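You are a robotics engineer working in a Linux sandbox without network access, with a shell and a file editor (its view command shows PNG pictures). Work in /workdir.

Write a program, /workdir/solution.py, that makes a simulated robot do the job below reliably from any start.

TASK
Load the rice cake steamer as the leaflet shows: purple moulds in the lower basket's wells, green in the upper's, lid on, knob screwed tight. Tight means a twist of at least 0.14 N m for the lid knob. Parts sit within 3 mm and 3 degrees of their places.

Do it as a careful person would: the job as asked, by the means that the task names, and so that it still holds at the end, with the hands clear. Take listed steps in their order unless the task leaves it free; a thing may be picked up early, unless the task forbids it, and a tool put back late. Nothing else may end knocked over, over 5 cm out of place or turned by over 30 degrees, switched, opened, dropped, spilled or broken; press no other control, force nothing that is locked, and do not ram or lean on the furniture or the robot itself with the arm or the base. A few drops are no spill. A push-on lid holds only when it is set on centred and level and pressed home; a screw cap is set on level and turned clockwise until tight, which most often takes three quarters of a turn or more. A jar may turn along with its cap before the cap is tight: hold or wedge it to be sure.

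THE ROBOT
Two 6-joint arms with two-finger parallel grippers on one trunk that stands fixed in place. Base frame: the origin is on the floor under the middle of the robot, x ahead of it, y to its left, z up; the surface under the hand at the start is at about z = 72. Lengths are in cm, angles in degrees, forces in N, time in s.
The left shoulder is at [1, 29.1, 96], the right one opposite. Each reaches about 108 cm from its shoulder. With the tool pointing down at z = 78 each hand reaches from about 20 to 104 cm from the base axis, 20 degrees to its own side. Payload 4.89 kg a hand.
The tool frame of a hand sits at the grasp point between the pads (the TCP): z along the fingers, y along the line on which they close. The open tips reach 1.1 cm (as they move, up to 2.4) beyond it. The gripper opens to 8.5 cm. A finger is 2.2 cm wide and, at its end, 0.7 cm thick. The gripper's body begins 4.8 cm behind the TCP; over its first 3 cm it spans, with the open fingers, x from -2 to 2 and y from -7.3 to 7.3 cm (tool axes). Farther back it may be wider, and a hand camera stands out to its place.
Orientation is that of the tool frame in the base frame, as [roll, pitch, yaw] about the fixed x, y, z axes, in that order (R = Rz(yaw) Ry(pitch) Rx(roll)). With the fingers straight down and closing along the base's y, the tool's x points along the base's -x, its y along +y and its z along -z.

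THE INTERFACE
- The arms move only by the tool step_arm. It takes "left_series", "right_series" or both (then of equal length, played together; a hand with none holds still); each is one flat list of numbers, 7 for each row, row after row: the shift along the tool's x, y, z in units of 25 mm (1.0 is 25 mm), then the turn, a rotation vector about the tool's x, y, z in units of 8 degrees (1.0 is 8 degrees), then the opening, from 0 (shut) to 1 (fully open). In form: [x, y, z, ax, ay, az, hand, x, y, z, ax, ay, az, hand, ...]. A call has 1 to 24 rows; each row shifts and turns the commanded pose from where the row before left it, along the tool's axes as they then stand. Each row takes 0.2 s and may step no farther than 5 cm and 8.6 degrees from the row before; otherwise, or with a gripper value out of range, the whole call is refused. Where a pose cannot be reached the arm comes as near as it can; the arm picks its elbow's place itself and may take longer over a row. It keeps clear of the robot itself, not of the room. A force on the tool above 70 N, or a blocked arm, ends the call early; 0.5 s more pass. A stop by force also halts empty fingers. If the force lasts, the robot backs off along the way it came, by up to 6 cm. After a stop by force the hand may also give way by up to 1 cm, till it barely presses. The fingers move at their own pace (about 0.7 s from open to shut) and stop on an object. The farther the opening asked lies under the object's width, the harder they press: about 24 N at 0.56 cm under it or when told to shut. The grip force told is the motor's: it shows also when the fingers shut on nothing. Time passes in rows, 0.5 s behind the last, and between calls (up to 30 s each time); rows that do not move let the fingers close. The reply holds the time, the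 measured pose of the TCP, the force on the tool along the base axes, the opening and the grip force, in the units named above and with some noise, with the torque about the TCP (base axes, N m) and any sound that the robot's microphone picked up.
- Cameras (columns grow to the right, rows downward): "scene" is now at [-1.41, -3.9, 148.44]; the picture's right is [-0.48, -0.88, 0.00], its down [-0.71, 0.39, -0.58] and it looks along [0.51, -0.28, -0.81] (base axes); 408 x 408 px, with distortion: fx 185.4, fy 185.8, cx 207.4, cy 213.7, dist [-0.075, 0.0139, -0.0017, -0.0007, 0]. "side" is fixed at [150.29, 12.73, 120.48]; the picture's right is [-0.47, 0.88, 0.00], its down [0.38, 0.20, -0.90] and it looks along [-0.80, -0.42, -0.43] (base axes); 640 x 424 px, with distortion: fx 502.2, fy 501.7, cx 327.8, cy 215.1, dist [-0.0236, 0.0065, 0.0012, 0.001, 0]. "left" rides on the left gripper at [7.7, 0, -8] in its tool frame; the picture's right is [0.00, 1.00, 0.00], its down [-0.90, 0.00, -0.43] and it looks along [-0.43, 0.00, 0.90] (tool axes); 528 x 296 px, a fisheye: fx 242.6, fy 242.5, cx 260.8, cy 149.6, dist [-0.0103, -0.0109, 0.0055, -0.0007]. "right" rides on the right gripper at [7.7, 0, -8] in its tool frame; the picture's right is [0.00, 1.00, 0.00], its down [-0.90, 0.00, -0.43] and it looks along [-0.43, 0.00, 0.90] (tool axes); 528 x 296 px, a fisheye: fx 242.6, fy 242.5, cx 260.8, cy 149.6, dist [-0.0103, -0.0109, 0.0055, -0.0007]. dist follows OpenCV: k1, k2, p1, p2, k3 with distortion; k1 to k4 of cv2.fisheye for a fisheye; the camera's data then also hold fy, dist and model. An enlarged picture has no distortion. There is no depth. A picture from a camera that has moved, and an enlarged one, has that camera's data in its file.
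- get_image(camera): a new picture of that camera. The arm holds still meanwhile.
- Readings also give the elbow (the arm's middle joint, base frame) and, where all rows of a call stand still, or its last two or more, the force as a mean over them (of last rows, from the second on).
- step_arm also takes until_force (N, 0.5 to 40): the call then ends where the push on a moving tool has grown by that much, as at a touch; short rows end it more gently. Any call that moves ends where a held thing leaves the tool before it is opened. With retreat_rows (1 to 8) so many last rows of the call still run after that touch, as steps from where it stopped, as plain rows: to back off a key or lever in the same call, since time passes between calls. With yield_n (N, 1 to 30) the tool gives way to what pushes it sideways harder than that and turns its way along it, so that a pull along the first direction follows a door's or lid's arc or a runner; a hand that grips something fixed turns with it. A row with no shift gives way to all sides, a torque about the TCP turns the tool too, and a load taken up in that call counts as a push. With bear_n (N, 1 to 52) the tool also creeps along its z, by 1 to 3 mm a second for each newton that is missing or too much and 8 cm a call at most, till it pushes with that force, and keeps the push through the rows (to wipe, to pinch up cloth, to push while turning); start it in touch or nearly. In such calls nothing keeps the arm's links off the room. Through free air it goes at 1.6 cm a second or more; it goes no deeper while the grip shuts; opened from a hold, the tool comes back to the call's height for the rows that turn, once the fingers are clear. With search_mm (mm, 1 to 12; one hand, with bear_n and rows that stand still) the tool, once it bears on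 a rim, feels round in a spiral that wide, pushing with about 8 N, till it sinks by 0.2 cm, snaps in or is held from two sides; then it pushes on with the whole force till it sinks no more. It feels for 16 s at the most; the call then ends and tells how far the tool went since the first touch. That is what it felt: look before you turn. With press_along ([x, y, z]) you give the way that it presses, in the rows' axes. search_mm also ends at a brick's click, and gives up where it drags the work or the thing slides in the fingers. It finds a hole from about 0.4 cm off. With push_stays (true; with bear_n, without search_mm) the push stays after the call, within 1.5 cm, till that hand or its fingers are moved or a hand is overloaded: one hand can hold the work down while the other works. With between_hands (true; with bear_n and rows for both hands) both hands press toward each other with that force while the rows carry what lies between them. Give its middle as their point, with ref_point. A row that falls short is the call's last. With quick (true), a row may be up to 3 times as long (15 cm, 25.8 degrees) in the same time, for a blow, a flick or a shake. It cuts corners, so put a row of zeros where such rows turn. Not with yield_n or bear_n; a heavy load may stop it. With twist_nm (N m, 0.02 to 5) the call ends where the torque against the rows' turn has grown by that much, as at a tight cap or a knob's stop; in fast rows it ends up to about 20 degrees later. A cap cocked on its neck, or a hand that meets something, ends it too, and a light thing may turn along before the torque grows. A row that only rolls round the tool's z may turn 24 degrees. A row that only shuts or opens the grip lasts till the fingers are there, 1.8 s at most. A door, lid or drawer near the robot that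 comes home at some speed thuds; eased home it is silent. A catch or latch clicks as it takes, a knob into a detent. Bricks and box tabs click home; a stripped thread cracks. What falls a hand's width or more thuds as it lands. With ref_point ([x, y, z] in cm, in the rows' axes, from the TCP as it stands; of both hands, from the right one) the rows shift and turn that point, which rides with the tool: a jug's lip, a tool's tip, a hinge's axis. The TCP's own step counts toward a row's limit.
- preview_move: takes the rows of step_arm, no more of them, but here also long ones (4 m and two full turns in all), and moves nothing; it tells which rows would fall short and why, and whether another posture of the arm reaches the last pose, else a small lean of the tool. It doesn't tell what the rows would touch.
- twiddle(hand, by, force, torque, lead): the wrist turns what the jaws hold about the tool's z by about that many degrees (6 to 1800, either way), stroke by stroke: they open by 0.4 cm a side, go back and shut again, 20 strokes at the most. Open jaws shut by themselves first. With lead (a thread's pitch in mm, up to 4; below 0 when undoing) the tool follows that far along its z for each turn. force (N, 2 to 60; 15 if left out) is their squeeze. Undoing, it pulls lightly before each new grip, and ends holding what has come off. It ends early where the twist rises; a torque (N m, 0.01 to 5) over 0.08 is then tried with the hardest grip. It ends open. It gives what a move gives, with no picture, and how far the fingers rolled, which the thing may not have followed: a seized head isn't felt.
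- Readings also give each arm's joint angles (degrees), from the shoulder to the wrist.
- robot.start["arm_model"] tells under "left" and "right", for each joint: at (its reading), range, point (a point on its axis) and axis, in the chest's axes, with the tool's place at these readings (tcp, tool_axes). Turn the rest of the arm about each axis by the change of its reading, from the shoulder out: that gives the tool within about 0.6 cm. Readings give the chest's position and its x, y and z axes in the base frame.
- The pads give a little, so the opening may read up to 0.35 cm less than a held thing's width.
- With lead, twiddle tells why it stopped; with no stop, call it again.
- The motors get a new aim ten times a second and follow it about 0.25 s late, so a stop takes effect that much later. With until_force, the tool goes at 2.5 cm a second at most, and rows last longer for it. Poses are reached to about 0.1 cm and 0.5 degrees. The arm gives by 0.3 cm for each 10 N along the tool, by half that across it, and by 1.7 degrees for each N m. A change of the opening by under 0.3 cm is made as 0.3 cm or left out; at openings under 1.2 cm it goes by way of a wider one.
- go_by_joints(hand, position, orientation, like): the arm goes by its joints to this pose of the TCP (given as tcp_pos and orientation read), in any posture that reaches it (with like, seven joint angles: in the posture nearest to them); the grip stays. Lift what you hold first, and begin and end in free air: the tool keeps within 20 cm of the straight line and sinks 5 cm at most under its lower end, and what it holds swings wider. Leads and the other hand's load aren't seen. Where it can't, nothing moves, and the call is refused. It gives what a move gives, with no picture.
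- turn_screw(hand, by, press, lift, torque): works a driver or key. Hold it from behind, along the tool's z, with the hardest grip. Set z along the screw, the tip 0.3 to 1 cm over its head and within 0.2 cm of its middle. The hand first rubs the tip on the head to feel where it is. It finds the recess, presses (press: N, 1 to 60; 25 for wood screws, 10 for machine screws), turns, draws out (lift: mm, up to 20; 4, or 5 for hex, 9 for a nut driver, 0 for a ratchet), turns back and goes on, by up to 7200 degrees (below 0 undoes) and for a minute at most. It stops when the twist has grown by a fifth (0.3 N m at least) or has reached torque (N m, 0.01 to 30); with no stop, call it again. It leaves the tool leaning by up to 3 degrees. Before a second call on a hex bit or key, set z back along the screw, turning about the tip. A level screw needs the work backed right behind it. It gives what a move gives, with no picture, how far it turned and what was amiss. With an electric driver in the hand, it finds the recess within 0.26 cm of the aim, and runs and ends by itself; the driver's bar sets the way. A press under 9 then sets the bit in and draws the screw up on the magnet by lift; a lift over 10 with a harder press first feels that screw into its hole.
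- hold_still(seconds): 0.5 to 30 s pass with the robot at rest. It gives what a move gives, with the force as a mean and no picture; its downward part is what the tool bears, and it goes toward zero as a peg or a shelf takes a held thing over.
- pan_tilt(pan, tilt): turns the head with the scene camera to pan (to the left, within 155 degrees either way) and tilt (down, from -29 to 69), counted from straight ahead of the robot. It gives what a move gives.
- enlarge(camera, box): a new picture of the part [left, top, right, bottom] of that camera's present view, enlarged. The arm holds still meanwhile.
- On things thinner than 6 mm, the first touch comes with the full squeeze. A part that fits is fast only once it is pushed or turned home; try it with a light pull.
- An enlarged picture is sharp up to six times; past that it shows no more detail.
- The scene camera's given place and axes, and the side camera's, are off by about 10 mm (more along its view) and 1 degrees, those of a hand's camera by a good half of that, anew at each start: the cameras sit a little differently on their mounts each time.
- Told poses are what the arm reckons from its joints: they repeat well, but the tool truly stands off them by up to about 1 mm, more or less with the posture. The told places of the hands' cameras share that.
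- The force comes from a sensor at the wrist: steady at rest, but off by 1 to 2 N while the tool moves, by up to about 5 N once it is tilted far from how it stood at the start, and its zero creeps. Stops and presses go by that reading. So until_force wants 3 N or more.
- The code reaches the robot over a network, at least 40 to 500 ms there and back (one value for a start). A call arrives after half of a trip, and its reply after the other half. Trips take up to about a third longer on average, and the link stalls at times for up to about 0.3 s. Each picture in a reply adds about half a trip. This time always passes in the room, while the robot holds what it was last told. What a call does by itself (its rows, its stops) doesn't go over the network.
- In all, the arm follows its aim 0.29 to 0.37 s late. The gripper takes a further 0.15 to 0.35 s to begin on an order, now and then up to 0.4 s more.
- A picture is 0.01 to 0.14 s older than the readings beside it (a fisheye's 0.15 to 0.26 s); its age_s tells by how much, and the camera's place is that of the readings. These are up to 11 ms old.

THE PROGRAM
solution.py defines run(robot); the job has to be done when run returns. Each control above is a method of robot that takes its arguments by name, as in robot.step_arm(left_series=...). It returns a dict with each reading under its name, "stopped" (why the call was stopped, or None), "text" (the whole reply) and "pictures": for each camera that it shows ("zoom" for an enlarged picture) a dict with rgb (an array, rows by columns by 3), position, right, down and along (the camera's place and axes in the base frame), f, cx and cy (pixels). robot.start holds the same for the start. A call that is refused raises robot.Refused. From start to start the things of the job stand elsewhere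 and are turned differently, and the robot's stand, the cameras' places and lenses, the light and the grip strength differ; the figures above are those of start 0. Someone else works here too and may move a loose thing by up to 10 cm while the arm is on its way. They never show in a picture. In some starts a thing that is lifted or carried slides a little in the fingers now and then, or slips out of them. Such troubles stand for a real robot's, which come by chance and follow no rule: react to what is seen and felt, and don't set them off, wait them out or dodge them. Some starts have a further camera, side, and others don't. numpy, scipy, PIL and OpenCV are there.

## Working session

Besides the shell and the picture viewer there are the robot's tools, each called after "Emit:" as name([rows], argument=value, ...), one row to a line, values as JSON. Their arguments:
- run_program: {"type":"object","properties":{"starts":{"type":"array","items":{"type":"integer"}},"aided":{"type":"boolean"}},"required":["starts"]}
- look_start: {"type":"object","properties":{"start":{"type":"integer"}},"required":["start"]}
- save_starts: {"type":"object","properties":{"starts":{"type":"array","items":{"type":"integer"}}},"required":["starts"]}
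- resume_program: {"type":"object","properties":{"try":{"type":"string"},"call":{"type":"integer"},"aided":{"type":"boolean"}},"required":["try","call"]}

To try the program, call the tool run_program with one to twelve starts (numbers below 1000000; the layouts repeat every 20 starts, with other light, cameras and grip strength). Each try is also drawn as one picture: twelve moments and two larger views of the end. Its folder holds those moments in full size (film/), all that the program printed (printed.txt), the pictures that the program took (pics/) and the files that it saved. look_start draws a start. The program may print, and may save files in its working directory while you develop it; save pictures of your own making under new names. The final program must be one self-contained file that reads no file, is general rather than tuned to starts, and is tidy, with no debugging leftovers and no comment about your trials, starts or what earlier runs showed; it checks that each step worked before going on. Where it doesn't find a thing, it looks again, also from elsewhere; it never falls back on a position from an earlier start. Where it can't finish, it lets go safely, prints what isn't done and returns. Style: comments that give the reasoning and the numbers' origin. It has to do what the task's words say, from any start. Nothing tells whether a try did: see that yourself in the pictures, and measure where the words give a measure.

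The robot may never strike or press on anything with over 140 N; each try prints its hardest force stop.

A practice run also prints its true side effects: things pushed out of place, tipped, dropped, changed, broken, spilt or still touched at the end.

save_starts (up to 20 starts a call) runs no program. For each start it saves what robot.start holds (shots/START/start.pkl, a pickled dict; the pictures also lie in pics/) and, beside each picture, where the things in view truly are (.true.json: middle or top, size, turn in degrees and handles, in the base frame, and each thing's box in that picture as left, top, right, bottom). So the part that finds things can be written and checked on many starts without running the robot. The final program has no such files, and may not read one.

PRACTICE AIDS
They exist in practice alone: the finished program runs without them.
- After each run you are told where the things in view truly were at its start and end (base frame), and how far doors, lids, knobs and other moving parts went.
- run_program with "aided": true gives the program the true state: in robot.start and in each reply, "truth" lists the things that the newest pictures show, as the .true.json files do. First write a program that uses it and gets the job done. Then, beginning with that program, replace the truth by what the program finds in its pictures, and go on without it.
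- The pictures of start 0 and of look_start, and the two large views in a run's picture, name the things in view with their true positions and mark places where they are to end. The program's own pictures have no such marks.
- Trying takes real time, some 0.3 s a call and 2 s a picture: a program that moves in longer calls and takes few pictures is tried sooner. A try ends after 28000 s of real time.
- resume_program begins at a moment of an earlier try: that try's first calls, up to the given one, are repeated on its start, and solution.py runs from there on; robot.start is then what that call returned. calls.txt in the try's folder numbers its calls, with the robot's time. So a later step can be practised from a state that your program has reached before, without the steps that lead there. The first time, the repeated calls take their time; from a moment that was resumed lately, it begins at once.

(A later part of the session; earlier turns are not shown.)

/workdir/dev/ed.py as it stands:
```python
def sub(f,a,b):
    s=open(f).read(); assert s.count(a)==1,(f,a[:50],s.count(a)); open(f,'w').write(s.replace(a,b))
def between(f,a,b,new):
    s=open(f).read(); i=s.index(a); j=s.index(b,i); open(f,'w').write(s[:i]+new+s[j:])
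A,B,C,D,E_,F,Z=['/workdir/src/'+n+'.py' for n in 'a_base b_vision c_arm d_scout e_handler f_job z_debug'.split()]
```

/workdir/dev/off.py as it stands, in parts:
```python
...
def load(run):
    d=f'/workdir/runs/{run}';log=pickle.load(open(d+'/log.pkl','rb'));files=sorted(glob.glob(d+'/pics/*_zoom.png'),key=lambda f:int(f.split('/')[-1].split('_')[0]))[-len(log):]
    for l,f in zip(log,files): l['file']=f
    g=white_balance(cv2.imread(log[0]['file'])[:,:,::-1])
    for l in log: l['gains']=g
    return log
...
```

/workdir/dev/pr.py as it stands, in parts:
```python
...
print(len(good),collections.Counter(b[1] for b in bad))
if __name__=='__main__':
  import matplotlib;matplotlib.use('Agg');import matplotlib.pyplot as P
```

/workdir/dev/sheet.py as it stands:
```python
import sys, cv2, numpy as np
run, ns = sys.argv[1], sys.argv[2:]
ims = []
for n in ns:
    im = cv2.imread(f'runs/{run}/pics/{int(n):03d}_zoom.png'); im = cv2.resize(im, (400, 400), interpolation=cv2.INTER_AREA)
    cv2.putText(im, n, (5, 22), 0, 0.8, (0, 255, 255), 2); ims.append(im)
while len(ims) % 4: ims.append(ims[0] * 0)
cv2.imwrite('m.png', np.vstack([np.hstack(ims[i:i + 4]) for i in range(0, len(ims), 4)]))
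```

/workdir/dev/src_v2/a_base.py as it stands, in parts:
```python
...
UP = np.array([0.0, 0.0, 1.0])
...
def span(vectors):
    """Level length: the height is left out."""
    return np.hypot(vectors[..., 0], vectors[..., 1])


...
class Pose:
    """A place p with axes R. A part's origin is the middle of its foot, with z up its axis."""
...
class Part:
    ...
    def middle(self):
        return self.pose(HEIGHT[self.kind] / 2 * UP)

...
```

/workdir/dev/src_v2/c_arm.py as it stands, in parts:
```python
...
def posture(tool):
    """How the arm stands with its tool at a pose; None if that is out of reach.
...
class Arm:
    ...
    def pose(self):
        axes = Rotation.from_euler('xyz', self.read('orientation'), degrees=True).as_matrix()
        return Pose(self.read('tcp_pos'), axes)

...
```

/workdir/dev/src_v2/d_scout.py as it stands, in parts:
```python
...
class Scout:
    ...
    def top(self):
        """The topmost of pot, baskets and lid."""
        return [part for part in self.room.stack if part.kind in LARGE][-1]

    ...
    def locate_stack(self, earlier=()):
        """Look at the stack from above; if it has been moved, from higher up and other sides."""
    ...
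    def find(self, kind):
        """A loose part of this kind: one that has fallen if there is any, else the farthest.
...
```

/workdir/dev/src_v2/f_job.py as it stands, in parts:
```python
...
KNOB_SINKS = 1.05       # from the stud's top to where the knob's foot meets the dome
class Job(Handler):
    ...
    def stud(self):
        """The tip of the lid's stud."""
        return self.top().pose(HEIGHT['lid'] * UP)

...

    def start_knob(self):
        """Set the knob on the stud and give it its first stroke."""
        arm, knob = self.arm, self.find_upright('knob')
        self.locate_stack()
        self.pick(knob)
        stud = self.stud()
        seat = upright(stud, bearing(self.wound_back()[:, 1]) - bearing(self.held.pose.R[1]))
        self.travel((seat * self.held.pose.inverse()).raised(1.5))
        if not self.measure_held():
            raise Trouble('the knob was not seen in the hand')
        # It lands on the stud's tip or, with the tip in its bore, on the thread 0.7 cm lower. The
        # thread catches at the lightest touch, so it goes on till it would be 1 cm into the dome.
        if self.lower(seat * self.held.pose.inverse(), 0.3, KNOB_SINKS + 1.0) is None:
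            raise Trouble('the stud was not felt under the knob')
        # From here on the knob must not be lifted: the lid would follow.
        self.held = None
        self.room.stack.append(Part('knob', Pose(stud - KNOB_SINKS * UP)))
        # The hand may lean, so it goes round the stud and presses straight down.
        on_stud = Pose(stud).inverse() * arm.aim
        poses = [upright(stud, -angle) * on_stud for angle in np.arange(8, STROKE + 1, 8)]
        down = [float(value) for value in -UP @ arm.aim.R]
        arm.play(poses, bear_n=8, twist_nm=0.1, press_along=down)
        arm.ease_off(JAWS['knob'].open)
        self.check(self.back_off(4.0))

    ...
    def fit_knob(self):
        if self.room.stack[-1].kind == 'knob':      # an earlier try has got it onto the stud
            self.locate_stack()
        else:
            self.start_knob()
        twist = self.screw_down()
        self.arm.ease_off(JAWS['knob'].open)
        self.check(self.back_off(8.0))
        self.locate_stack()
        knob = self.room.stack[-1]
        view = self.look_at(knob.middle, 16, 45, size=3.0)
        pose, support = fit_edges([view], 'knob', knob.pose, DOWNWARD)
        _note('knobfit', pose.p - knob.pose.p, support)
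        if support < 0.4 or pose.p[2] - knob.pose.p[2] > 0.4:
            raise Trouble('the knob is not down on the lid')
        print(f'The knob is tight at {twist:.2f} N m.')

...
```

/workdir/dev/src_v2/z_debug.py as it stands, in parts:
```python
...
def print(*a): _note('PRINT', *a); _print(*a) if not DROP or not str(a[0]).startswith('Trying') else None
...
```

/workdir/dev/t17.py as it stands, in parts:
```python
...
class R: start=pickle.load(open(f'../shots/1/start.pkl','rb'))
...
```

```bash
cd /workdir; cat runs/046_start414/notes.txt | cut -c1-250 | head; cut -c1-150 runs/046_start414/moves.txt | head -20; cat dev/off.py; cd dev; cat > t50.py <<'E'
from t17 import *
L=load('046_start414')
for l in L:
    t=Pose(l['p'],l['R']);p=posture(t)
    print(l['n'],l['tag'],l['p'].round(1),t.R[:,2].round(2),p and round(p.roll), l['leaflet'] and (l['leaflet'][0].round(1), round(Pose(*l['leaflet']).yaw,1)), len(l['parts']))
E
python3 t50.py
```

```text
[21 t52] survey [ 0.66 -0.46 -0.2 ] [-0.53 -0.75 -0.04] 72.05 bbgggggklppppp [ 81.86 -51.76  72.05]
[21 t52] PRINT Trying again: there is no place to look from.
[23 t85] PRINT Trying again: there is no place to look from.
[25 t118] PRINT Trying again: there is no place to look from.
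[27 t151] PRINT Trying again: there is no place to look from.
[29 t183] PRINT Trying again: there is no place to look from.
[31 t216] PRINT Trying again: there is no place to look from.
[33 t249] PRINT Trying again: there is no place to look from.
[35 t282] PRINT Stopped: there is no place to look from. Not done: the lower basket, the purple moulds, the upper basket, the green moulds, the lid, the knob.
[1 t2.6] 0 {} dz 0.00 [54.99, -41.05, 101.21] F [0.5, 0.1, -0.3] T [-0.02, 0.06, 0.01] w 8.52 | left joints allow a turn about the tool's z of: [170.0
[2 t5.0] 8 {} dz -6.76 [37.94, -28.01, 107.95] F [0.0, 0.2, -0.3] T [-0.01, 0.0, 0.01] w 8.52 | right joints allow a turn about the tool's z of: [170.
[4 t8.7] 6 {} dz -0.03 [54.02, -28.02, 107.96] F [0.1, 0.1, 0.0] T [-0.02, 0.03, 0.01] w 8.52 | right joints allow a turn about the tool's z of: [170.
[6 t11.3] 6 {} dz -0.03 [70.04, -28.0, 108.05] F [0.0, 0.2, 0.3] T [-0.02, 0.0, 0.01] w 8.52 | right joints allow a turn about the tool's z of: [170.0
[8 t14.4] 5 {} dz 0.02 [84.0, -28.0, 108.0] F [-0.4, 0.2, 0.0] T [-0.04, -0.07, 0.01] w 8.52 | right joints allow a turn about the tool's z of: [170.0
[10 t24.6] 17 {} dz 22.02 [34.64, -40.8, 85.94] F [0.3, 0.2, 0.0] T [-0.04, 0.04, 0.01] w 8.52 | right joints allow a turn about the tool's z of: [180
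[12 t30.4] 13 {} dz -0.03 [33.7, -39.53, 85.94] F [0.3, -0.5, -0.4] T [0.08, 0.04, 0.01] w 8.52 | right joints allow a turn about the tool's z of: [27
[14 t34.9] 7 {} dz -4.45 [30.5, -33.48, 89.48] F [0.2, -2.2, -1.8] T [0.15, -0.05, 0.05] w 8.52 | right joints allow a turn about the tool's z of: [27
[16 t39.6] 9 {} dz 4.92 [31.94, -42.96, 85.79] F [0.2, 1.0, 1.1] T [-0.15, 0.07, 0.01] w 8.52 | right joints allow a turn about the tool's z of: [290.
[18 t47.6] 23 {} dz -0.36 [30.84, -47.18, 84.26] F [0.7, 1.2, 2.4] T [-0.25, 0.17, 0.04] w 8.52 | right joints allow a turn about the tool's z of: [13
[20 t52.2] 9 {} dz -0.19 [31.81, -40.97, 85.94] F [-0.3, -0.3, 0.0] T [0.06, -0.02, 0.0] w 8.52 | right joints allow a turn about the tool's z of: [40
[22 t83.3] 1 {} dz 0.00 [31.81, -40.97, 85.94] F [0.3, -0.3, -0.5] T [0.05, 0.05, 0.01] w 8.52 | right joints allow a turn about the tool's z of: [40.
[23 t85.1] 5 {} dz -8.00 [31.78, -40.92, 93.99] F [-0.2, -0.1, -0.6] T [0.03, -0.04, 0.01] w 8.52 | right joints allow a turn about the tool's z of: [
[24 t116.1] 1 {} dz 0.00 [31.78, -40.92, 93.98] F [-0.2, 0.2, -0.8] T [-0.01, -0.02, 0.01] w 8.52 | right joints allow a turn about the tool's z of: [
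[25 t117.9] 5 {} dz -8.00 [31.75, -40.93, 101.99] F [-0.1, 0.4, -0.6] T [-0.05, -0.02, 0.0] w 8.52 | right joints allow a turn about the tool's z of: 
[26 t148.8] 1 {} dz 0.00 [31.75, -40.93, 101.99] F [0.1, 0.3, -0.6] T [-0.04, 0.02, 0.01] w 8.52 | right joints allow a turn about the tool's z of: [4
[27 t150.6] 5 {} dz -8.00 [31.81, -40.95, 109.96] F [0.1, -0.2, -1.0] T [0.03, 0.01, 0.01] w 8.52 | right joints allow a turn about the tool's z of: [
[28 t181.6] 1 {} dz 0.00 [31.81, -40.95, 109.95] F [0.3, 0.1, -0.4] T [-0.04, 0.04, 0.01] w 8.52 | right joints allow a turn about the tool's z of: [4
[29 t183.3] 5 {} dz -8.00 [31.77, -40.92, 117.95] F [0.2, 0.1, -0.7] T [-0.02, 0.02, 0.01] w 8.52 | right joints allow a turn about the tool's z of: [
[30 t214.3] 1 {} dz 0.00 [31.78, -40.92, 117.95] F [0.0, 0.4, -0.8] T [-0.07, 0.01, 0.0] w 8.52 | right joints allow a turn about the tool's z of: [40
import sys,glob,pickle,time
src=''.join(open(f).read() for f in sorted(glob.glob('/workdir/src/[a-y]_*.py')))
open('/workdir/dev/_all.py','w').write(src)
from _all import *
np.set_printoptions(precision=2,suppress=True,linewidth=170)
KIND={'steamer pot':'pot','steamer basket':'basket','steamer lid':'lid','lid knob':'knob','purple cake mould':'purple','green cake mould':'green','steamer leaflet':'leaflet'}
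def views(f,mount=Pose()):
    log=pickle.load(open(f,'rb'))
    return [View(l['pic'],Pose(l['p'],l['R']),l['w'],mount) for l in log],log
def truth(log):
    T={}
    for l in log:
        for t in l['truth'] or []:
            if t['name'] in KIND: T[(KIND[t['name']],tuple(t['centre']))]=(KIND[t['name']],np.r_[t['centre'][:2],t['foot_top_z'][0]],t['yaw'])
    return list(T.values())
def near(T,kind,p):
    c=[t for t in T if t[0]==kind]
    return min(c,key=lambda t:span(t[1]-p)) if c else None
def draw(v,rgb,kind=None,pose=None,holes=None,gain=1.3):
    im=cv2.convertScaleAbs(rgb,alpha=gain);e=cv2.morphologyEx(v.hidden,cv2.MORPH_GRADIENT,np.ones((2,2)))>0;im[e]=(0,120,255)
    if kind:
        for ed in EDGES[kind]:
            px,n=find_edge(v,ed,pose,.2)
            for q in px: cv2.circle(im,tuple(np.int32(q*16)),24,(255,255,0),-1,cv2.LINE_AA,4)
            P=v.pixels(pose(ed.radius*heading(np.arange(0,360,3.))+ed.height*UP));cv2.polylines(im,[np.int32(P*16)],True,(255,0,0),1,cv2.LINE_AA,4)
    if holes is not None:
        for q in holes: cv2.circle(im,tuple(np.int32(q*16)),40,(0,255,255),1,cv2.LINE_AA,4)
    return im
def sheet(ims,cols,name='../m.png',w=480):
    ims=[cv2.resize(i,(w,w),interpolation=cv2.INTER_AREA) for i in ims];ims+=[ims[0]*0]*(-len(ims)%cols)
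    cv2.imwrite(name,np.vstack([np.hstack(ims[i:i+cols]) for i in range(0,len(ims),cols)])[:,:,::-1])
def load(run):
    d=f'/workdir/runs/{run}';log=pickle.load(open(d+'/log.pkl','rb'));files=sorted(glob.glob(d+'/pics/*_zoom.png'),key=lambda f:int(f.split('/')[-1].split('_')[0]))[-len(log):]
    for l,f in zip(log,files): l['file']=f
    g=white_balance(cv2.imread(log[0]['file'])[:,:,::-1])
    for l in log: l['gains']=g
    return log
def view(l):
    l['pic']['rgb']=cv2.imread(l['file'])[:,:,::-1].copy();return View(l['pic'],Pose(l['p'],l['R']),l['w'],Pose(*l['mount']),l['gains'])
3 survey/sweep [ 37.9 -28.  108. ] [-0.  0. -1.] 1 None 0
5 survey/sweep [ 54. -28. 108.] [-0.  0. -1.] 1 None 12
7 survey/sweep [ 70. -28. 108.] [-0.  0. -1.] 0 None 13
9 survey/sweep [ 84. -28. 108.] [-0.  0. -1.] 0 None 15
11 survey/calibrate [ 34.6 -40.8  85.9] [ 0.01 -0.   -1.  ] -14 (array([ 72.5, -44.2,  72. ]), np.float64(0.0)) 15
13 survey/calibrate [ 33.7 -39.5  85.9] [ 0. -0. -1.] -102 (array([ 72.5, -44.2,  72. ]), np.float64(0.0)) 15
15 survey/calibrate [ 30.5 -33.5  89.5] [ 0.17 -0.39 -0.91] -103 (array([ 72.5, -44.2,  72. ]), np.float64(0.0)) 15
17 survey/calibrate [ 31.9 -43.   85.8] [ 0.09  0.24 -0.97] -118 (array([ 72.5, -44.2,  72. ]), np.float64(0.0)) 15
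19 survey/calibrate [ 30.8 -47.2  84.3] [ 0.12  0.41 -0.91] 39 (array([ 72.5, -44.2,  72. ]), np.float64(0.0)) 15
21 survey/calibrate [ 31.8 -41.   85.9] [-0. -0. -1.] 133 (array([ 72.5, -44.2,  72. ]), np.float64(0.0)) 15
```

```bash
cd /workdir; grep -n "^def \|^class " src/b_vision.py; sed -n '/^def find_leaflet/,/^def [a-z]/p' src/b_vision.py; grep -n "LEAFLET" src/a_base.py
```

```text
10:def hand_blocks(opening):
23:def camera_pose(picture):
28:def white_balance(rgb):
40:class View:
108:def square_grid(half, step, height=0.0):
115:def mean_under(image, kernel):
123:def peaks(score, least, width):
136:def adjust(pose, misfit, freedom, noise):
147:def find_edge(view, edge, pose, reach):
171:def fit_edges(views, kind, pose, freedom=ON_LEVEL, reach=0.7):
192:def dark_dots(view, pose):
211:def lock_grid(dots):
232:def fit_holes(view, pose, freedom=ON_LEVEL):
258:def fit_mount(sightings, basket):
289:def outlines(mask):
294:def find_patches(view, kind, distance):
305:def fits_size(view, outline, kind, middle):
313:def fill_out(view, outline, reach):
323:def unclear(view, kind):
329:def fit_outlines(sightings, kind, middle, table):
368:def knob_mismatch(view, outline, pose):
379:def fit_stray(sightings, kind, middle, table):
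418:def handle_yaw(views, pot):
441:def ground_grid(view, height, step):
447:def round_spots(view, cue, height, radius, moat, step, least):
463:def find_discs(view, rim_height):
474:def detect(view, table):
502:def find_leaflet(views, pot):
def find_leaflet(views, pot):
    """The middle of the leaflet's foot edge, with x along it and y toward the pot; or None.

    On the table's plane, that edge is where the table gives way to paper in every view, over
    just the leaflet's width. It faces the pot.
    """
    step = 0.4
    along, across = np.moveaxis(square_grid(24.0, step)[..., :2], -1, 0)
    front = (np.abs(along) < LEAFLET_WIDTH / 2) & (across > 0.3) & (across < 2.0)
    sheet = (np.abs(along) < LEAFLET_WIDTH / 2) & (across < -0.3) & (across > -3.0)
    ends = (np.abs(along) > LEAFLET_WIDTH / 2 + 0.5) & (np.abs(across + 0.7) < 1.0)
    grid = square_grid(56.0, step)
    paper = np.fmin.reduce([view.sample('is grey', grid + pot.p) for view in views], axis=0)
    paper[span(grid) < PAN_RADIUS + 1] = np.nan
    middle = (len(grid) - 1) / 2
    best, best_score = None, 0.6
    for yaw in np.arange(0, 360, 2.0):
        spin = cv2.getRotationMatrix2D((middle, middle), yaw, 1.0)
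        image = cv2.warpAffine(paper, spin, paper.shape, flags=cv2.INTER_NEAREST,
                               borderValue=np.nan)
        inner, shown = mean_under(image, sheet)
        before, beside = mean_under(image, front)[0], mean_under(image, ends)[0]
        score = (inner * shown - before - 0.3 * beside) * (grid[..., 1] < 0) * (span(grid) < 30)
        if score.max() > best_score:
            best_score = score.max()
            best = upright(pot.p, yaw) * Pose(grid.reshape(-1, 3)[score.argmax()])
    return best
132:LEAFLET_WIDTH, LEAFLET_DEPTH, LEAFLET_HEIGHT = 42.0, 19.3, 26.5
133:LEAFLET_SETBACK = 13.5      # of its top edge behind its foot edge
```

```bash
cd /workdir; python3 dev/sheet.py 046_start414 $(ls runs/046_start414/pics/*zoom.png | sed 's/.*\/0*\([0-9]*\)_zoom.png/\1/')
```

```text
(no output)
```

View /workdir/m.png

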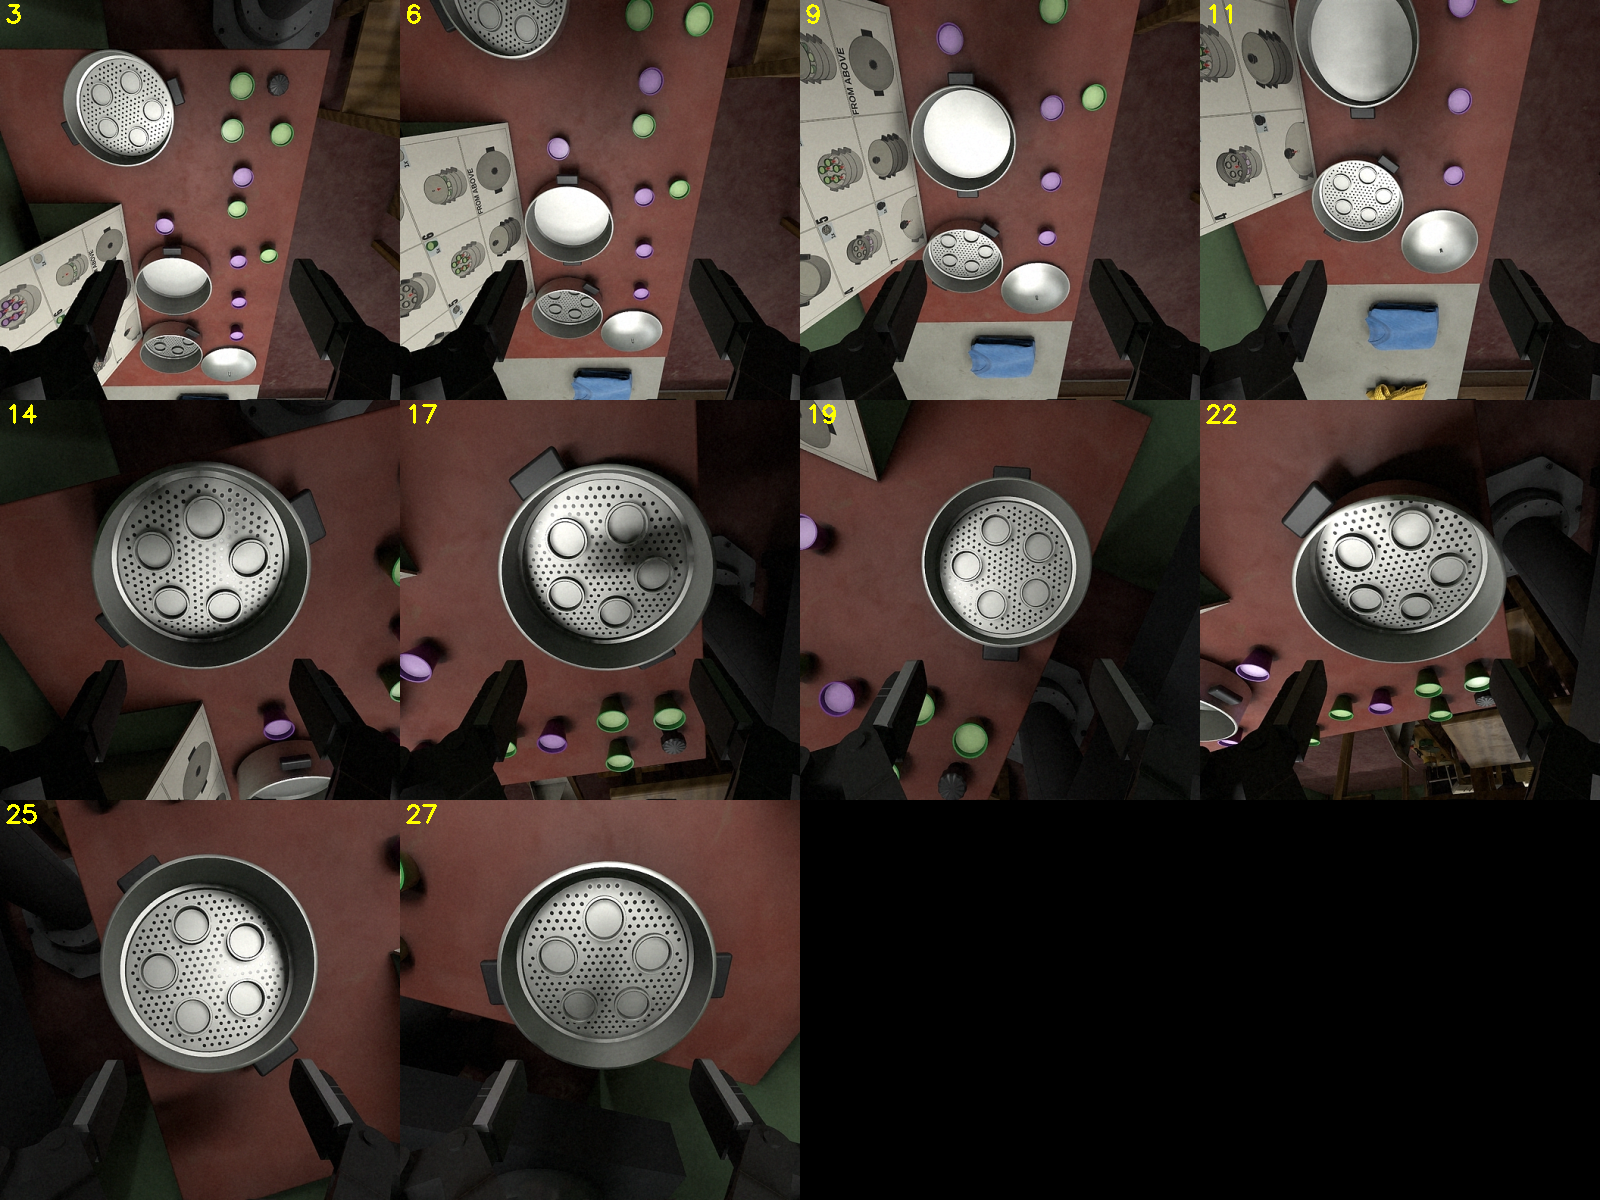

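```bash
cd /workdir/dev; python3 - <<'E'
from ed import sub
sub('t51.py',"pot=[p for p in S[4]['parts'] if p[0]=='pot'][0]","pot=[p for l in S[3:] for p in l['parts'] if p[0]=='pot']\n    if not pot or not S[-1]['leaflet']: return None\n    pot=pot[0]")
sub('t51.py',"Pool(4)","Pool(2)")
E
OMP_NUM_THREADS=1 nohup python3 t51.py > leaf.txt 2>&1 &
sed -n '/^def fit_outlines/,/^def handle_yaw/p' /workdir/src/b_vision.py; sed -n '/^class Part/,$p' /workdir/src/a_base.py
```

```text
def fit_outlines(sightings, kind, middle, table):
    """Poses of a part, any way up, that suit its outlines: (misfit, pose), the best first.

    What is compared is how far outline and model reach in each of 24 directions of the picture.
    Where an outline ends at something unclear, the model may reach farther.
    """
    points, targets = hull(kind), []
    points = points[span(points) > 0.5]     # the lid's stud is too thin to show
    for view, outline in sightings:
        if kind in LARGE:
            pixels_per_cm = view.focal / np.linalg.norm(view.camera.p - middle)
            outline = fill_out(view, outline, 6 * pixels_per_cm)
        reach = outline @ COMPASS.T
        beyond = np.int32(outline[reach.argmax(axis=0)] + 4 * COMPASS) + 5
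        cut = np.pad(unclear(view, kind), 5, constant_values=True)[beyond[:, 1], beyond[:, 0]]
        targets.append((view, reach.max(axis=0), cut))

    def misfit(pose):
        placed, gaps = pose(points), []
        for view, reach, cut in targets:
            gap = (view.pixels(placed) @ COMPASS.T).max(axis=0) - reach
            gap *= np.linalg.norm(view.camera.p - pose.p) / view.focal
            gaps.append(np.where(cut, np.minimum(gap, 0), gap))
        return np.concatenate(gaps + [[min(placed[:, 2].min() - table, 0)] * 10])

    freedom = np.diag([10.0, 10.0, 10.0, 90.0, 90.0, 90.0])
    noise = RADIUS[kind] / 25
    tilt = 30 if kind in LARGE else 80
    fits = []
    for tip in (0 * UP, (180, 0, 0), *(tilt * heading(np.arange(0, 360, 60)))):
        for yaw in (0, 60, 120) if kind in PANS else (0,):
            axes = turn(tip) @ turn(yaw * UP)
            pose = Pose(middle - axes[:, 2] * HEIGHT[kind] / 2, axes)
            for coarse in (8, 1):
                pose = adjust(pose, misfit, freedom, coarse * noise)
            fits.append((np.mean(np.minimum(np.abs(misfit(pose)) / noise, 4)), pose))
    return sorted(fits, key=lambda fit: fit[0])


def knob_mismatch(view, outline, pose):
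    """The area in which a patch and the knob's silhouette differ, as a share of the patch's."""
    patch = cv2.fillPoly(np.zeros_like(view.hidden), [outline], 1) > 0
    circles = np.int32(view.pixels(pose(hull('knob')))).reshape(len(PROFILE['knob']), -1, 2)
    shape = np.zeros_like(view.hidden)
    for pair in zip(circles, circles[1:]):
        cv2.fillConvexPoly(shape, cv2.convexHull(np.vstack(pair)), 1)
    bare = ~unclear(view, 'knob') & (view.cues['is grey'] == 0)
    return np.where(shape > 0, bare, patch).sum() / patch.sum()


def fit_stray(sightings, kind, middle, table):
    """The pose of a part that has fallen or been moved, from (view, outline)s; None if none fits.

    Where its top shows, edges or steam holes are surer than outlines, which lack the faces that
    look down and so take on the table's colour.
    """
    views = [view for view, _ in sightings]
    # The knob is nearly round every way, and only its waist tells how it lies. On the lid's dome
    # its mirror image spoils the outline, but there it can only have stayed by standing.
    if kind == 'knob' and middle[2] < table + HEIGHT['pot']:
        fits = [(np.mean([knob_mismatch(*sighting, pose) for sighting in sightings]), pose)
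                for _, pose in fit_outlines(sightings, kind, middle, table)]
        mismatch, pose = min(fits, key=lambda fit: fit[0])
        _note('  knob outlines', [(round(m, 2), round(p.tilt)) for m, p in fits[:6]])
        return pose if mismatch < 0.22 else None

    def refine(guess):
        if kind == 'basket':
            fits = [fit_holes(view, guess, LOOSE) for view in views]
            pose, holes, _ = max(fits, key=lambda fit: len(fit[1]))
            support = len(holes) / 80
        else:
            pose, support = fit_edges(views, kind, guess, LOOSE, 2.0 if kind == 'lid' else 0.9)
        _note('  refine', kind, guess.p, round(guess.tilt), '->', pose.p, round(pose.tilt, 1), round(support, 2))
        return pose if support > 0.6 and pose(hull(kind))[:, 2].min() > table - 0.8 else None

    pose = refine(Pose(middle - HEIGHT[kind] / 2 * UP))
    if pose:
        return pose
    fits = fit_outlines(sightings, kind, middle, table)
    _note('  outlines', [(round(m, 2), round(p.tilt)) for m, p in fits[:6]])
    for guess in [pose for _, pose in fits if pose.tilt < 70][:3]:
        pose = refine(guess)
        if pose:
            return pose
    misfit, pose = fits[0]
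    return pose if misfit < 1.5 else None


def handle_yaw(views, pot):
class Part:
    def __init__(self, kind, pose, weight=0.0):
        self.kind, self.pose = kind, pose
        self.weight = weight        # how good the sighting was that the pose comes from
        self.tried = []             # the hand's axes in the grips tried on it so far
        self.sightings = []         # its poses as seen while it was the top of the stack

    def __str__(self):
        return name(self.kind)

    @property
    def mean_pose(self):
        """The mean of the latest sightings: the arm's error changes with its posture."""
        poses = self.sightings[-4:] or [self.pose]
        return upright(np.mean([pose.p for pose in poses], axis=0),
                       bearing(sum(pose.R[:, 0] for pose in poses)))

    @property
    def middle(self):
        return self.pose(HEIGHT[self.kind] / 2 * UP)

    @property
    def points(self):
        return self.pose(hull(self.kind))

    @property
    def askew(self):
        return self.pose.tilt > 1.0

    def solids(self):
        """The part as upright rings: rows of (x, y, inner radius, outer radius, bottom, top)."""
        if self.askew:
            return np.array([[x, y, 0, 0.3, z - 0.3, z + 0.3] for x, y, z in self.points])
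        radius, height = RADIUS[self.kind], HEIGHT[self.kind]
        rings = [(0, 0, 0, radius, 0, height)]
        if self.kind == 'lid':
            rings = [(0, 0, 0, radius, 0, 1.5), (0, 0, 0, 6.5, 0, DOME_TOP),
                     (0, 0, 0, 0.3, 0, height)]
        elif self.kind in PANS:
            rings = [(0, 0, radius - PAN_WALL, radius, 0, height),
                     (0, 0, 0, radius, 0, FLOOR + WELL_DEPTH)]
            rings += [(x, y, 0, 1.2, 0, height - HANDLE_DROP)
                      for x in (-9.3, 9.3) for y in (-1.1, 1.1)]
        rings = np.array(rings, float)
        rings[:, :2] = self.pose(rings[:, :3] * (1, 1, 0))[:, :2]
        rings[:, 4:] += self.pose.p[2]
        return rings
```

```bash
cd /workdir; sed -n '1,/^class Part/p' src/a_base.py
```

```text
"""Load the rice cake steamer with the right arm, guided by its hand camera.

The leaflet's steps are: a basket on the pot, five purple moulds into its wells, the second
basket on the first, five green moulds, the lid, the knob. All handles end in line, and the odd
well of each basket points to the leaflet.

Every part is looked at just before it is gripped, measured again in the hand just before it is
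set down, lowered till it is felt to sit, and looked at once more after it has been let go.
Lengths are in cm, angles in degrees, forces in N.
"""
import heapq
from collections import namedtuple
from itertools import islice, product

import cv2
import numpy as np
from scipy.ndimage import gaussian_filter1d
from scipy.optimize import least_squares
from scipy.spatial import cKDTree
from scipy.spatial.transform import Rotation


class Trouble(Exception):
    """A step has not worked, and is worth another look and another try."""


class Failure(Exception):
    """The job cannot be finished."""


# ---------------------------------------------------------------------------------------------
# Geometry

UP = np.array([0.0, 0.0, 1.0])


def turn(vector):
    """The rotation matrix of a rotation vector in degrees."""
    return Rotation.from_rotvec(np.radians(vector)).as_matrix()


def turn_vector(matrix):
    return np.degrees(Rotation.from_matrix(matrix).as_rotvec())


def heading(angle):
    """Level unit vectors at these angles from x."""
    a = np.radians(angle)
    return np.stack([np.cos(a), np.sin(a), np.zeros_like(a)], axis=-1)


def bearing(vector):
    return np.degrees(np.arctan2(vector[1], vector[0]))


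def wrap(angle):
    return (angle + 180.0) % 360.0 - 180.0


def span(vectors):
    """Level length: the height is left out."""
    return np.hypot(vectors[..., 0], vectors[..., 1])


def angle_between(a, b):
    return np.degrees(np.arctan2(np.linalg.norm(np.cross(a, b)), a @ b))


def box_corners(xs, ys, zs):
    return np.array(list(product(xs, ys, zs)), float)


class Pose:
    """A place p with axes R. A part's origin is the middle of its foot, with z up its axis."""

    def __init__(self, p=(0, 0, 0), R=None):
        self.p = np.array(p, float)
        self.R = np.eye(3) if R is None else R

    def __mul__(self, other):
        return Pose(self(other.p), self.R @ other.R)

    def __call__(self, points):
        return self.p + np.asarray(points, float) @ self.R.T

    def inverse(self):
        return Pose(-self.p @ self.R, self.R.T)

    def nudged(self, change):
        """Shifted by change[:3] and turned about its origin by change[3:], in base axes."""
        return Pose(self.p + change[:3], turn(change[3:]) @ self.R)

    def raised(self, height, way=UP):
        return Pose(self.p + height * way, self.R)

    @property
    def yaw(self):
        return bearing(self.R[:, 0])

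    @property
    def tilt(self):
        return angle_between(self.R[:, 2], UP)


def upright(p, yaw=0.0):
    return Pose(p, turn(yaw * UP))


def hand_axes(yaw, lean=0.0):
    """Tool axes, fingers down. At yaw 0 they close along y and the camera is on the robot's side.

    A positive lean swings the fingers away from the camera's side, which lowers the camera.
    """
    return turn(yaw * UP) @ np.diag([-1.0, 1.0, -1.0]) @ turn([0, -lean, 0])


# ---------------------------------------------------------------------------------------------
# The parts. Sizes were measured in calibrated hand-camera pictures and by touch; heights count
# from a part's foot.

TABLE_GUESS = 72.0          # from the robot's description; the calibration measures it
PAN_RADIUS = 8.5            # pot and baskets alike
PAN_WALL = 0.4
NESTING = 0.7               # the foot of a basket or the lid sinks this far into the rim below
HANDLE_END, HANDLE_WIDTH = 10.3, 3.9
HANDLE_DROP, HANDLE_THICKNESS = 1.55, 0.8       # the handle's top lies this far under the rim
FLOOR = 0.4                 # a basket's floor
WELL_DEPTH = 0.6
WELLS = 4.6 * heading(90 + 72 * np.arange(5)) + FLOOR * UP
ROW_PITCH = 0.646           # between rows of steam holes, which run from handle to handle
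DOME_TOP = 2.7              # the lid without its stud
LEAFLET_WIDTH, LEAFLET_DEPTH, LEAFLET_HEIGHT = 42.0, 19.3, 26.5
LEAFLET_SETBACK = 13.5      # of its top edge behind its foot edge
COLOURS = ('purple', 'green')
PANS = ('pot', 'basket')
LARGE = (*PANS, 'lid')

# Circles (radius, height) on each part's surface, from the foot up.
UNDERSIDE = ((2.6, 0.0), (5.3, 0.0), (8.0, 0.0), (PAN_RADIUS, NESTING))
MOULD = ((1.3, 0.0), (1.95, 2.6), (1.95, 2.8))
PROFILE = {'pot': (*UNDERSIDE, (PAN_RADIUS, 5.4)), 'basket': (*UNDERSIDE, (PAN_RADIUS, 4.8)),
           'lid': (*UNDERSIDE, (8.55, 0.95), (6.0, 1.85), (3.0, 2.5), (0.3, 3.9)),
           'knob': ((1.05, 0.0), (1.05, 1.1), (1.62, 1.55), (1.62, 2.45), (1.1, 2.7)),
           'purple': MOULD, 'green': MOULD}
RADIUS = {kind: max(radius for radius, _ in circles) for kind, circles in PROFILE.items()}
HEIGHT = {kind: circles[-1][1] for kind, circles in PROFILE.items()}


def steam_holes():
    """A hexagonal grid on the basket's floor, out to 7.2 cm, that keeps 2.3 cm from the wells."""
    holes = np.array([[(i + j % 2 / 2) * ROW_PITCH * 2 / 3 ** 0.5, j * ROW_PITCH, FLOOR]
                      for i, j in product(range(-12, 13), repeat=2)])
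    return holes[(span(holes) < 7.2) & (span(holes[:, None] - WELLS).min(axis=1) > 2.28)]


HOLES = steam_holes()

# A circle on a part that shows as an edge, where `cue` rises (sign 1) or falls (-1) outward.
# It shows only where the line of sight passes inside or outside the listed (radius, height)s.
Edge = namedtuple('Edge', 'radius height cue sign inside outside', defaults=((), ()))


def mould_edges(colour):
    rim, lip, batter, foot = (1.94, 2.73), (1.74, 2.73), (1.66, 2.26), (1.35, 0.12)
    return [Edge(*rim, colour, -1, outside=[foot]),
            Edge(*foot, colour + ' wall', -1, outside=[rim]),
            Edge(*lip, colour + ' batter', -1, inside=[batter]),
            Edge(*batter, colour + ' batter', -1, inside=[lip])]


def knob_edges():
    crown, skirt, foot = (1.59, 2.45), (1.59, 1.5), (1.05, 0.0)
    return [Edge(*crown, 'black', -1, outside=[skirt]), Edge(*foot, 'black', -1, outside=[skirt]),
            Edge(*skirt, 'black', -1, outside=[crown, foot])]


EDGES = {'pot': [Edge(8.49, 5.33, 'steel', -1)], 'basket': [Edge(8.49, 4.73, 'steel', -1)],
         'lid': [Edge(8.55, 0.75, 'steel', -1)], 'knob': knob_edges(),
         'purple': mould_edges('purple'), 'green': mould_edges('green')}


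def pieces(kind):
    """Points on a part's convex pieces, in its own frame: the body, and a bar for the handles."""
    body = np.vstack([radius * heading(np.arange(0, 360, 15)) + height * UP
                      for radius, height in PROFILE[kind]])
    top = HEIGHT[kind] - HANDLE_DROP
    bar = box_corners((-HANDLE_END, HANDLE_END), (-HANDLE_WIDTH / 2, 0, HANDLE_WIDTH / 2),
                      (top - HANDLE_THICKNESS, top))
    return [body, bar] if kind in PANS else [body]


def hull(kind):
    return np.vstack(pieces(kind))


def name(kind):
    return kind + ' mould' * (kind in COLOURS)


class Part:
```

```bash
cd /workdir/dev; python3 - <<'E'
from ed import *
sub(F,'''        if self.room.stack[-1].kind == 'knob':      # an earlier try has got it onto the stud
            self.locate_stack()
        else:
            self.start_knob()
        twist''','''        if not self.knob_on_stud():
            self.start_knob()
        twist''')
sub(F,'''    def start_knob(self):
''','''    def knob_on_stud(self):
        """Has an earlier try left the knob on the stud? One that slips just above it drops onto
        the thread, and lifting it off again would take the lid along."""
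        room = self.room
        knob = room.stack[-1] if room.stack[-1].kind == 'knob' else self.find('knob')
        if knob.middle[2] < self.top().pose.p[2]:
            return False
        self.locate_stack()
        # Standing on the dome beside the stud, its foot would be 1.35 cm off or more.
        if knob in room.loose and span(knob.pose.p - self.stud()) < 1.0:
            room.loose.remove(knob)
            room.stack.append(Part('knob', Pose(self.stud() - KNOB_SINKS * UP)))
        return room.stack[-1].kind == 'knob'

    def start_knob(self):
''')
E
sleep 420; cat leaf.txt
```

```text
(no output)
```

```bash
cd /workdir/dev; sleep 100; cat leaf.txt; pgrep -f t51 | wc -l
```

```text
multiprocessing.pool.RemoteTraceback: 
"""
Traceback (most recent call last):
  File "/workdir/dev/t51.py", line 18, in one
    if not pot or not S[-1]['leaflet']: return None
                      ~~~~~^^^^^^^^^^^
KeyError: 'leaflet'
"""

The above exception was the direct cause of the following exception:

Traceback (most recent call last):
  File "/workdir/dev/t51.py", line 31, in <module>
    with Pool(2) as p: R=[r for r in p.map(one,list(seen.values())) if r]
                                     ~~~~~^^^^^^^^^^^^^^^^^^^^^^^^^
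KeyError: 'leaflet'
0
```

```bash
cd /workdir/dev; python3 - <<'E'
from ed import sub
sub('t51.py',"if __name__=='__main__':","def safe(r):\n    try: return one(r)\n    except Exception as e: return None\nif __name__=='__main__':")
sub('t51.py',"p.map(one,list(seen.values()))","p.map(safe,list(seen.values())[:70],1)")
E
time OMP_NUM_THREADS=1 timeout 570 python3 t51.py
```

```text
70
0 70 mean [ 0.85 -0.45  0.06  0.  ] sd [0.67 0.57 0.53 0.  ] min [-0.53 -1.61 -2.    0.  ] max [2.73 0.9  2.   0.  ] 0
1 70 mean [ 1.03 -0.37 -0.26  0.86] sd [1.1  0.89 2.88 0.07] min [  0.21  -7.61 -24.     0.71] max [9.77 0.16 2.   0.99] 0
2 70 mean [ 0.97 -0.36 -0.37  0.84] sd [1.12 0.88 2.87 0.08] min [  0.21  -7.61 -24.     0.67] max [9.77 0.1  1.   0.99] 0
('046_start414', True, [array([ 0.53, -0.09,  0.  ,  0.  ]), array([  9.77,  -7.61, -24.  ,   0.79]), array([  9.77,  -7.61, -24.  ,   0.79])])
('044_start324', True, [array([ 0.17, -0.82,  0.  ,  0.  ]), array([ 0.94, -0.41,  0.  ,  0.8 ]), array([ 1.34, -0.41,  0.  ,  0.79])])
('044_start323', True, [array([ 1.11, -1.26,  0.  ,  0.  ]), array([ 1.15, -0.56,  0.  ,  0.78]), array([ 0.72, -0.4 , -2.  ,  0.79])])
('044_start322', True, [array([2.73, 0.05, 0.  , 0.  ]), array([ 1.49, -0.23,  0.  ,  0.73]), array([ 1.89, -0.23,  0.  ,  0.8 ])])
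('043_start253', True, [array([ 1.04, -0.03,  0.  ,  0.  ]), array([ 0.87, -0.24,  0.  ,  0.78]), array([ 1.27, -0.24,  0.  ,  0.72])])
('043_start242', True, [array([1.42, 0.43, 0.  , 0.  ]), array([1.  , 0.04, 2.  , 0.86]), array([1.4 , 0.03, 0.  , 0.78])])
('043_start223', True, [array([ 0.71, -1.14,  0.  ,  0.  ]), array([ 1.45, -0.25,  0.  ,  0.77]), array([ 1.05, -0.25,  0.  ,  0.81])])
('043_start207', True, [array([0.09, 0.9 , 0.  , 0.  ]), array([ 0.47, -0.32,  0.  ,  0.81]), array([ 0.47, -0.32,  0.  ,  0.77])])
('043_start204', True, [array([ 2.29, -0.66,  0.  ,  0.  ]), array([ 0.62, -0.33,  0.  ,  0.88]), array([ 1.42, -0.33,  0.  ,  0.79])])
('041_start263', True, [array([ 0.79, -0.24,  0.  ,  0.  ]), array([ 1.22, -0.11,  0.  ,  0.79]), array([ 0.82, -0.11,  0.  ,  0.82])])
('041_start259', True, [array([ 1.01, -1.45,  0.  ,  0.  ]), array([ 0.6 , -0.37,  0.  ,  0.77]), array([ 0.6 , -0.37,  0.  ,  0.68])])
('041_start257', True, [array([ 1.75, -0.67,  0.  ,  0.  ]), array([ 0.85, -0.4 ,  0.  ,  0.88]), array([ 1.25, -0.4 ,  0.  ,  0.79])])
('041_start254', True, [array([ 0.63, -0.22,  0.  ,  0.  ]), array([ 0.99, -0.17,  0.  ,  0.77]), array([ 0.59, -0.17,  0.  ,  0.84])])
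('041_start252', True, [array([-0.1 , -1.08,  2.  ,  0.  ]), array([ 0.21, -0.25,  0.  ,  0.87]), array([ 0.21, -0.25,  0.  ,  0.78])])
('040_start244', True, [array([ 1.94, -0.06,  0.  ,  0.  ]), array([ 1.17, -0.33,  0.  ,  0.86]), array([ 1.57, -0.33,  0.  ,  0.79])])
('039_start246', True, [array([-0.36, -1.61, -1.  ,  0.  ]), array([ 0.43, -0.49,  1.  ,  0.74]), array([ 0.43, -0.49,  1.  ,  0.75])])
('039_start243', True, [array([ 0.25, -1.08,  0.  ,  0.  ]), array([ 1.06, -0.34,  0.  ,  0.77]), array([ 0.66, -0.34,  0.  ,  0.82])])
('039_start222', True, [array([1.55, 0.31, 0.  , 0.  ]), array([ 1.12, -0.09,  0.  ,  0.82]), array([ 1.12, -0.09,  0.  ,  0.76])])
('038_start226', True, [array([ 0.67, -0.19, -1.  ,  0.  ]), array([ 0.68, -0.13,  1.  ,  0.8 ]), array([ 1.07, -0.2 , -1.  ,  0.74])])
('038_start218', True, [array([1.07, 0.5 , 0.  , 0.  ]), array([ 1.07, -0.27,  0.  ,  0.71]), array([ 0.67, -0.27,  0.  ,  0.83])])
('035_start219', True, [array([ 2.17, -0.24,  0.  ,  0.  ]), array([ 1.32, -0.54,  0.  ,  0.77]), array([ 1.32, -0.14,  0.  ,  0.67])])
('035_start217', True, [array([1.86, 0.17, 0.  , 0.  ]), array([ 1.37, -0.17,  0.  ,  0.85]), array([ 1.37, -0.17,  0.  ,  0.78])])
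('035_start213', True, [array([ 2.02, -0.85,  0.  ,  0.  ]), array([ 1.55, -0.27,  0.  ,  0.73]), array([ 1.55, -0.27,  0.  ,  0.71])])
('035_start206', True, [array([ 1.02, -0.24,  1.  ,  0.  ]), array([ 0.55, -0.2 ,  1.  ,  0.83]), array([ 0.55, -0.2 ,  1.  ,  0.76])])
('032_start203', True, [array([ 0.99, -0.54,  0.  ,  0.  ]), array([ 1.3 , -0.46,  0.  ,  0.79]), array([ 0.9 , -0.46,  0.  ,  0.82])])
('032_start202', True, [array([ 1.34, -1.25,  0.  ,  0.  ]), array([ 1.33, -0.5 ,  0.  ,  0.89]), array([ 1.33, -0.1 ,  0.  ,  0.79])])
('032_start127', True, [array([1.88, 0.02, 0.  , 0.  ]), array([ 1.04, -0.27,  0.  ,  0.82]), array([ 1.44, -0.27,  0.  ,  0.79])])
('031_start139', True, [array([ 0.47, -0.35,  0.  ,  0.  ]), array([ 0.86, -0.36,  0.  ,  0.73]), array([ 0.84, -0.41, -2.  ,  0.67])])
('030_start134', True, [array([1.55, 0.21, 0.  , 0.  ]), array([ 1.08, -0.17,  0.  ,  0.78]), array([ 0.68, -0.17,  0.  ,  0.77])])
('030_start132', True, [array([ 0.3 , -0.45,  2.  ,  0.  ]), array([ 1.06, -0.37,  0.  ,  0.89]), array([ 0.66, -0.37,  0.  ,  0.79])])
('029_start137', True, [array([ 1.82, -0.47,  0.  ,  0.  ]), array([ 1.01, -0.21,  0.  ,  0.86]), array([ 1.41, -0.21,  0.  ,  0.79])])
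real	4m57.400s
user	9m48.922s
sys	0m1.409s
```

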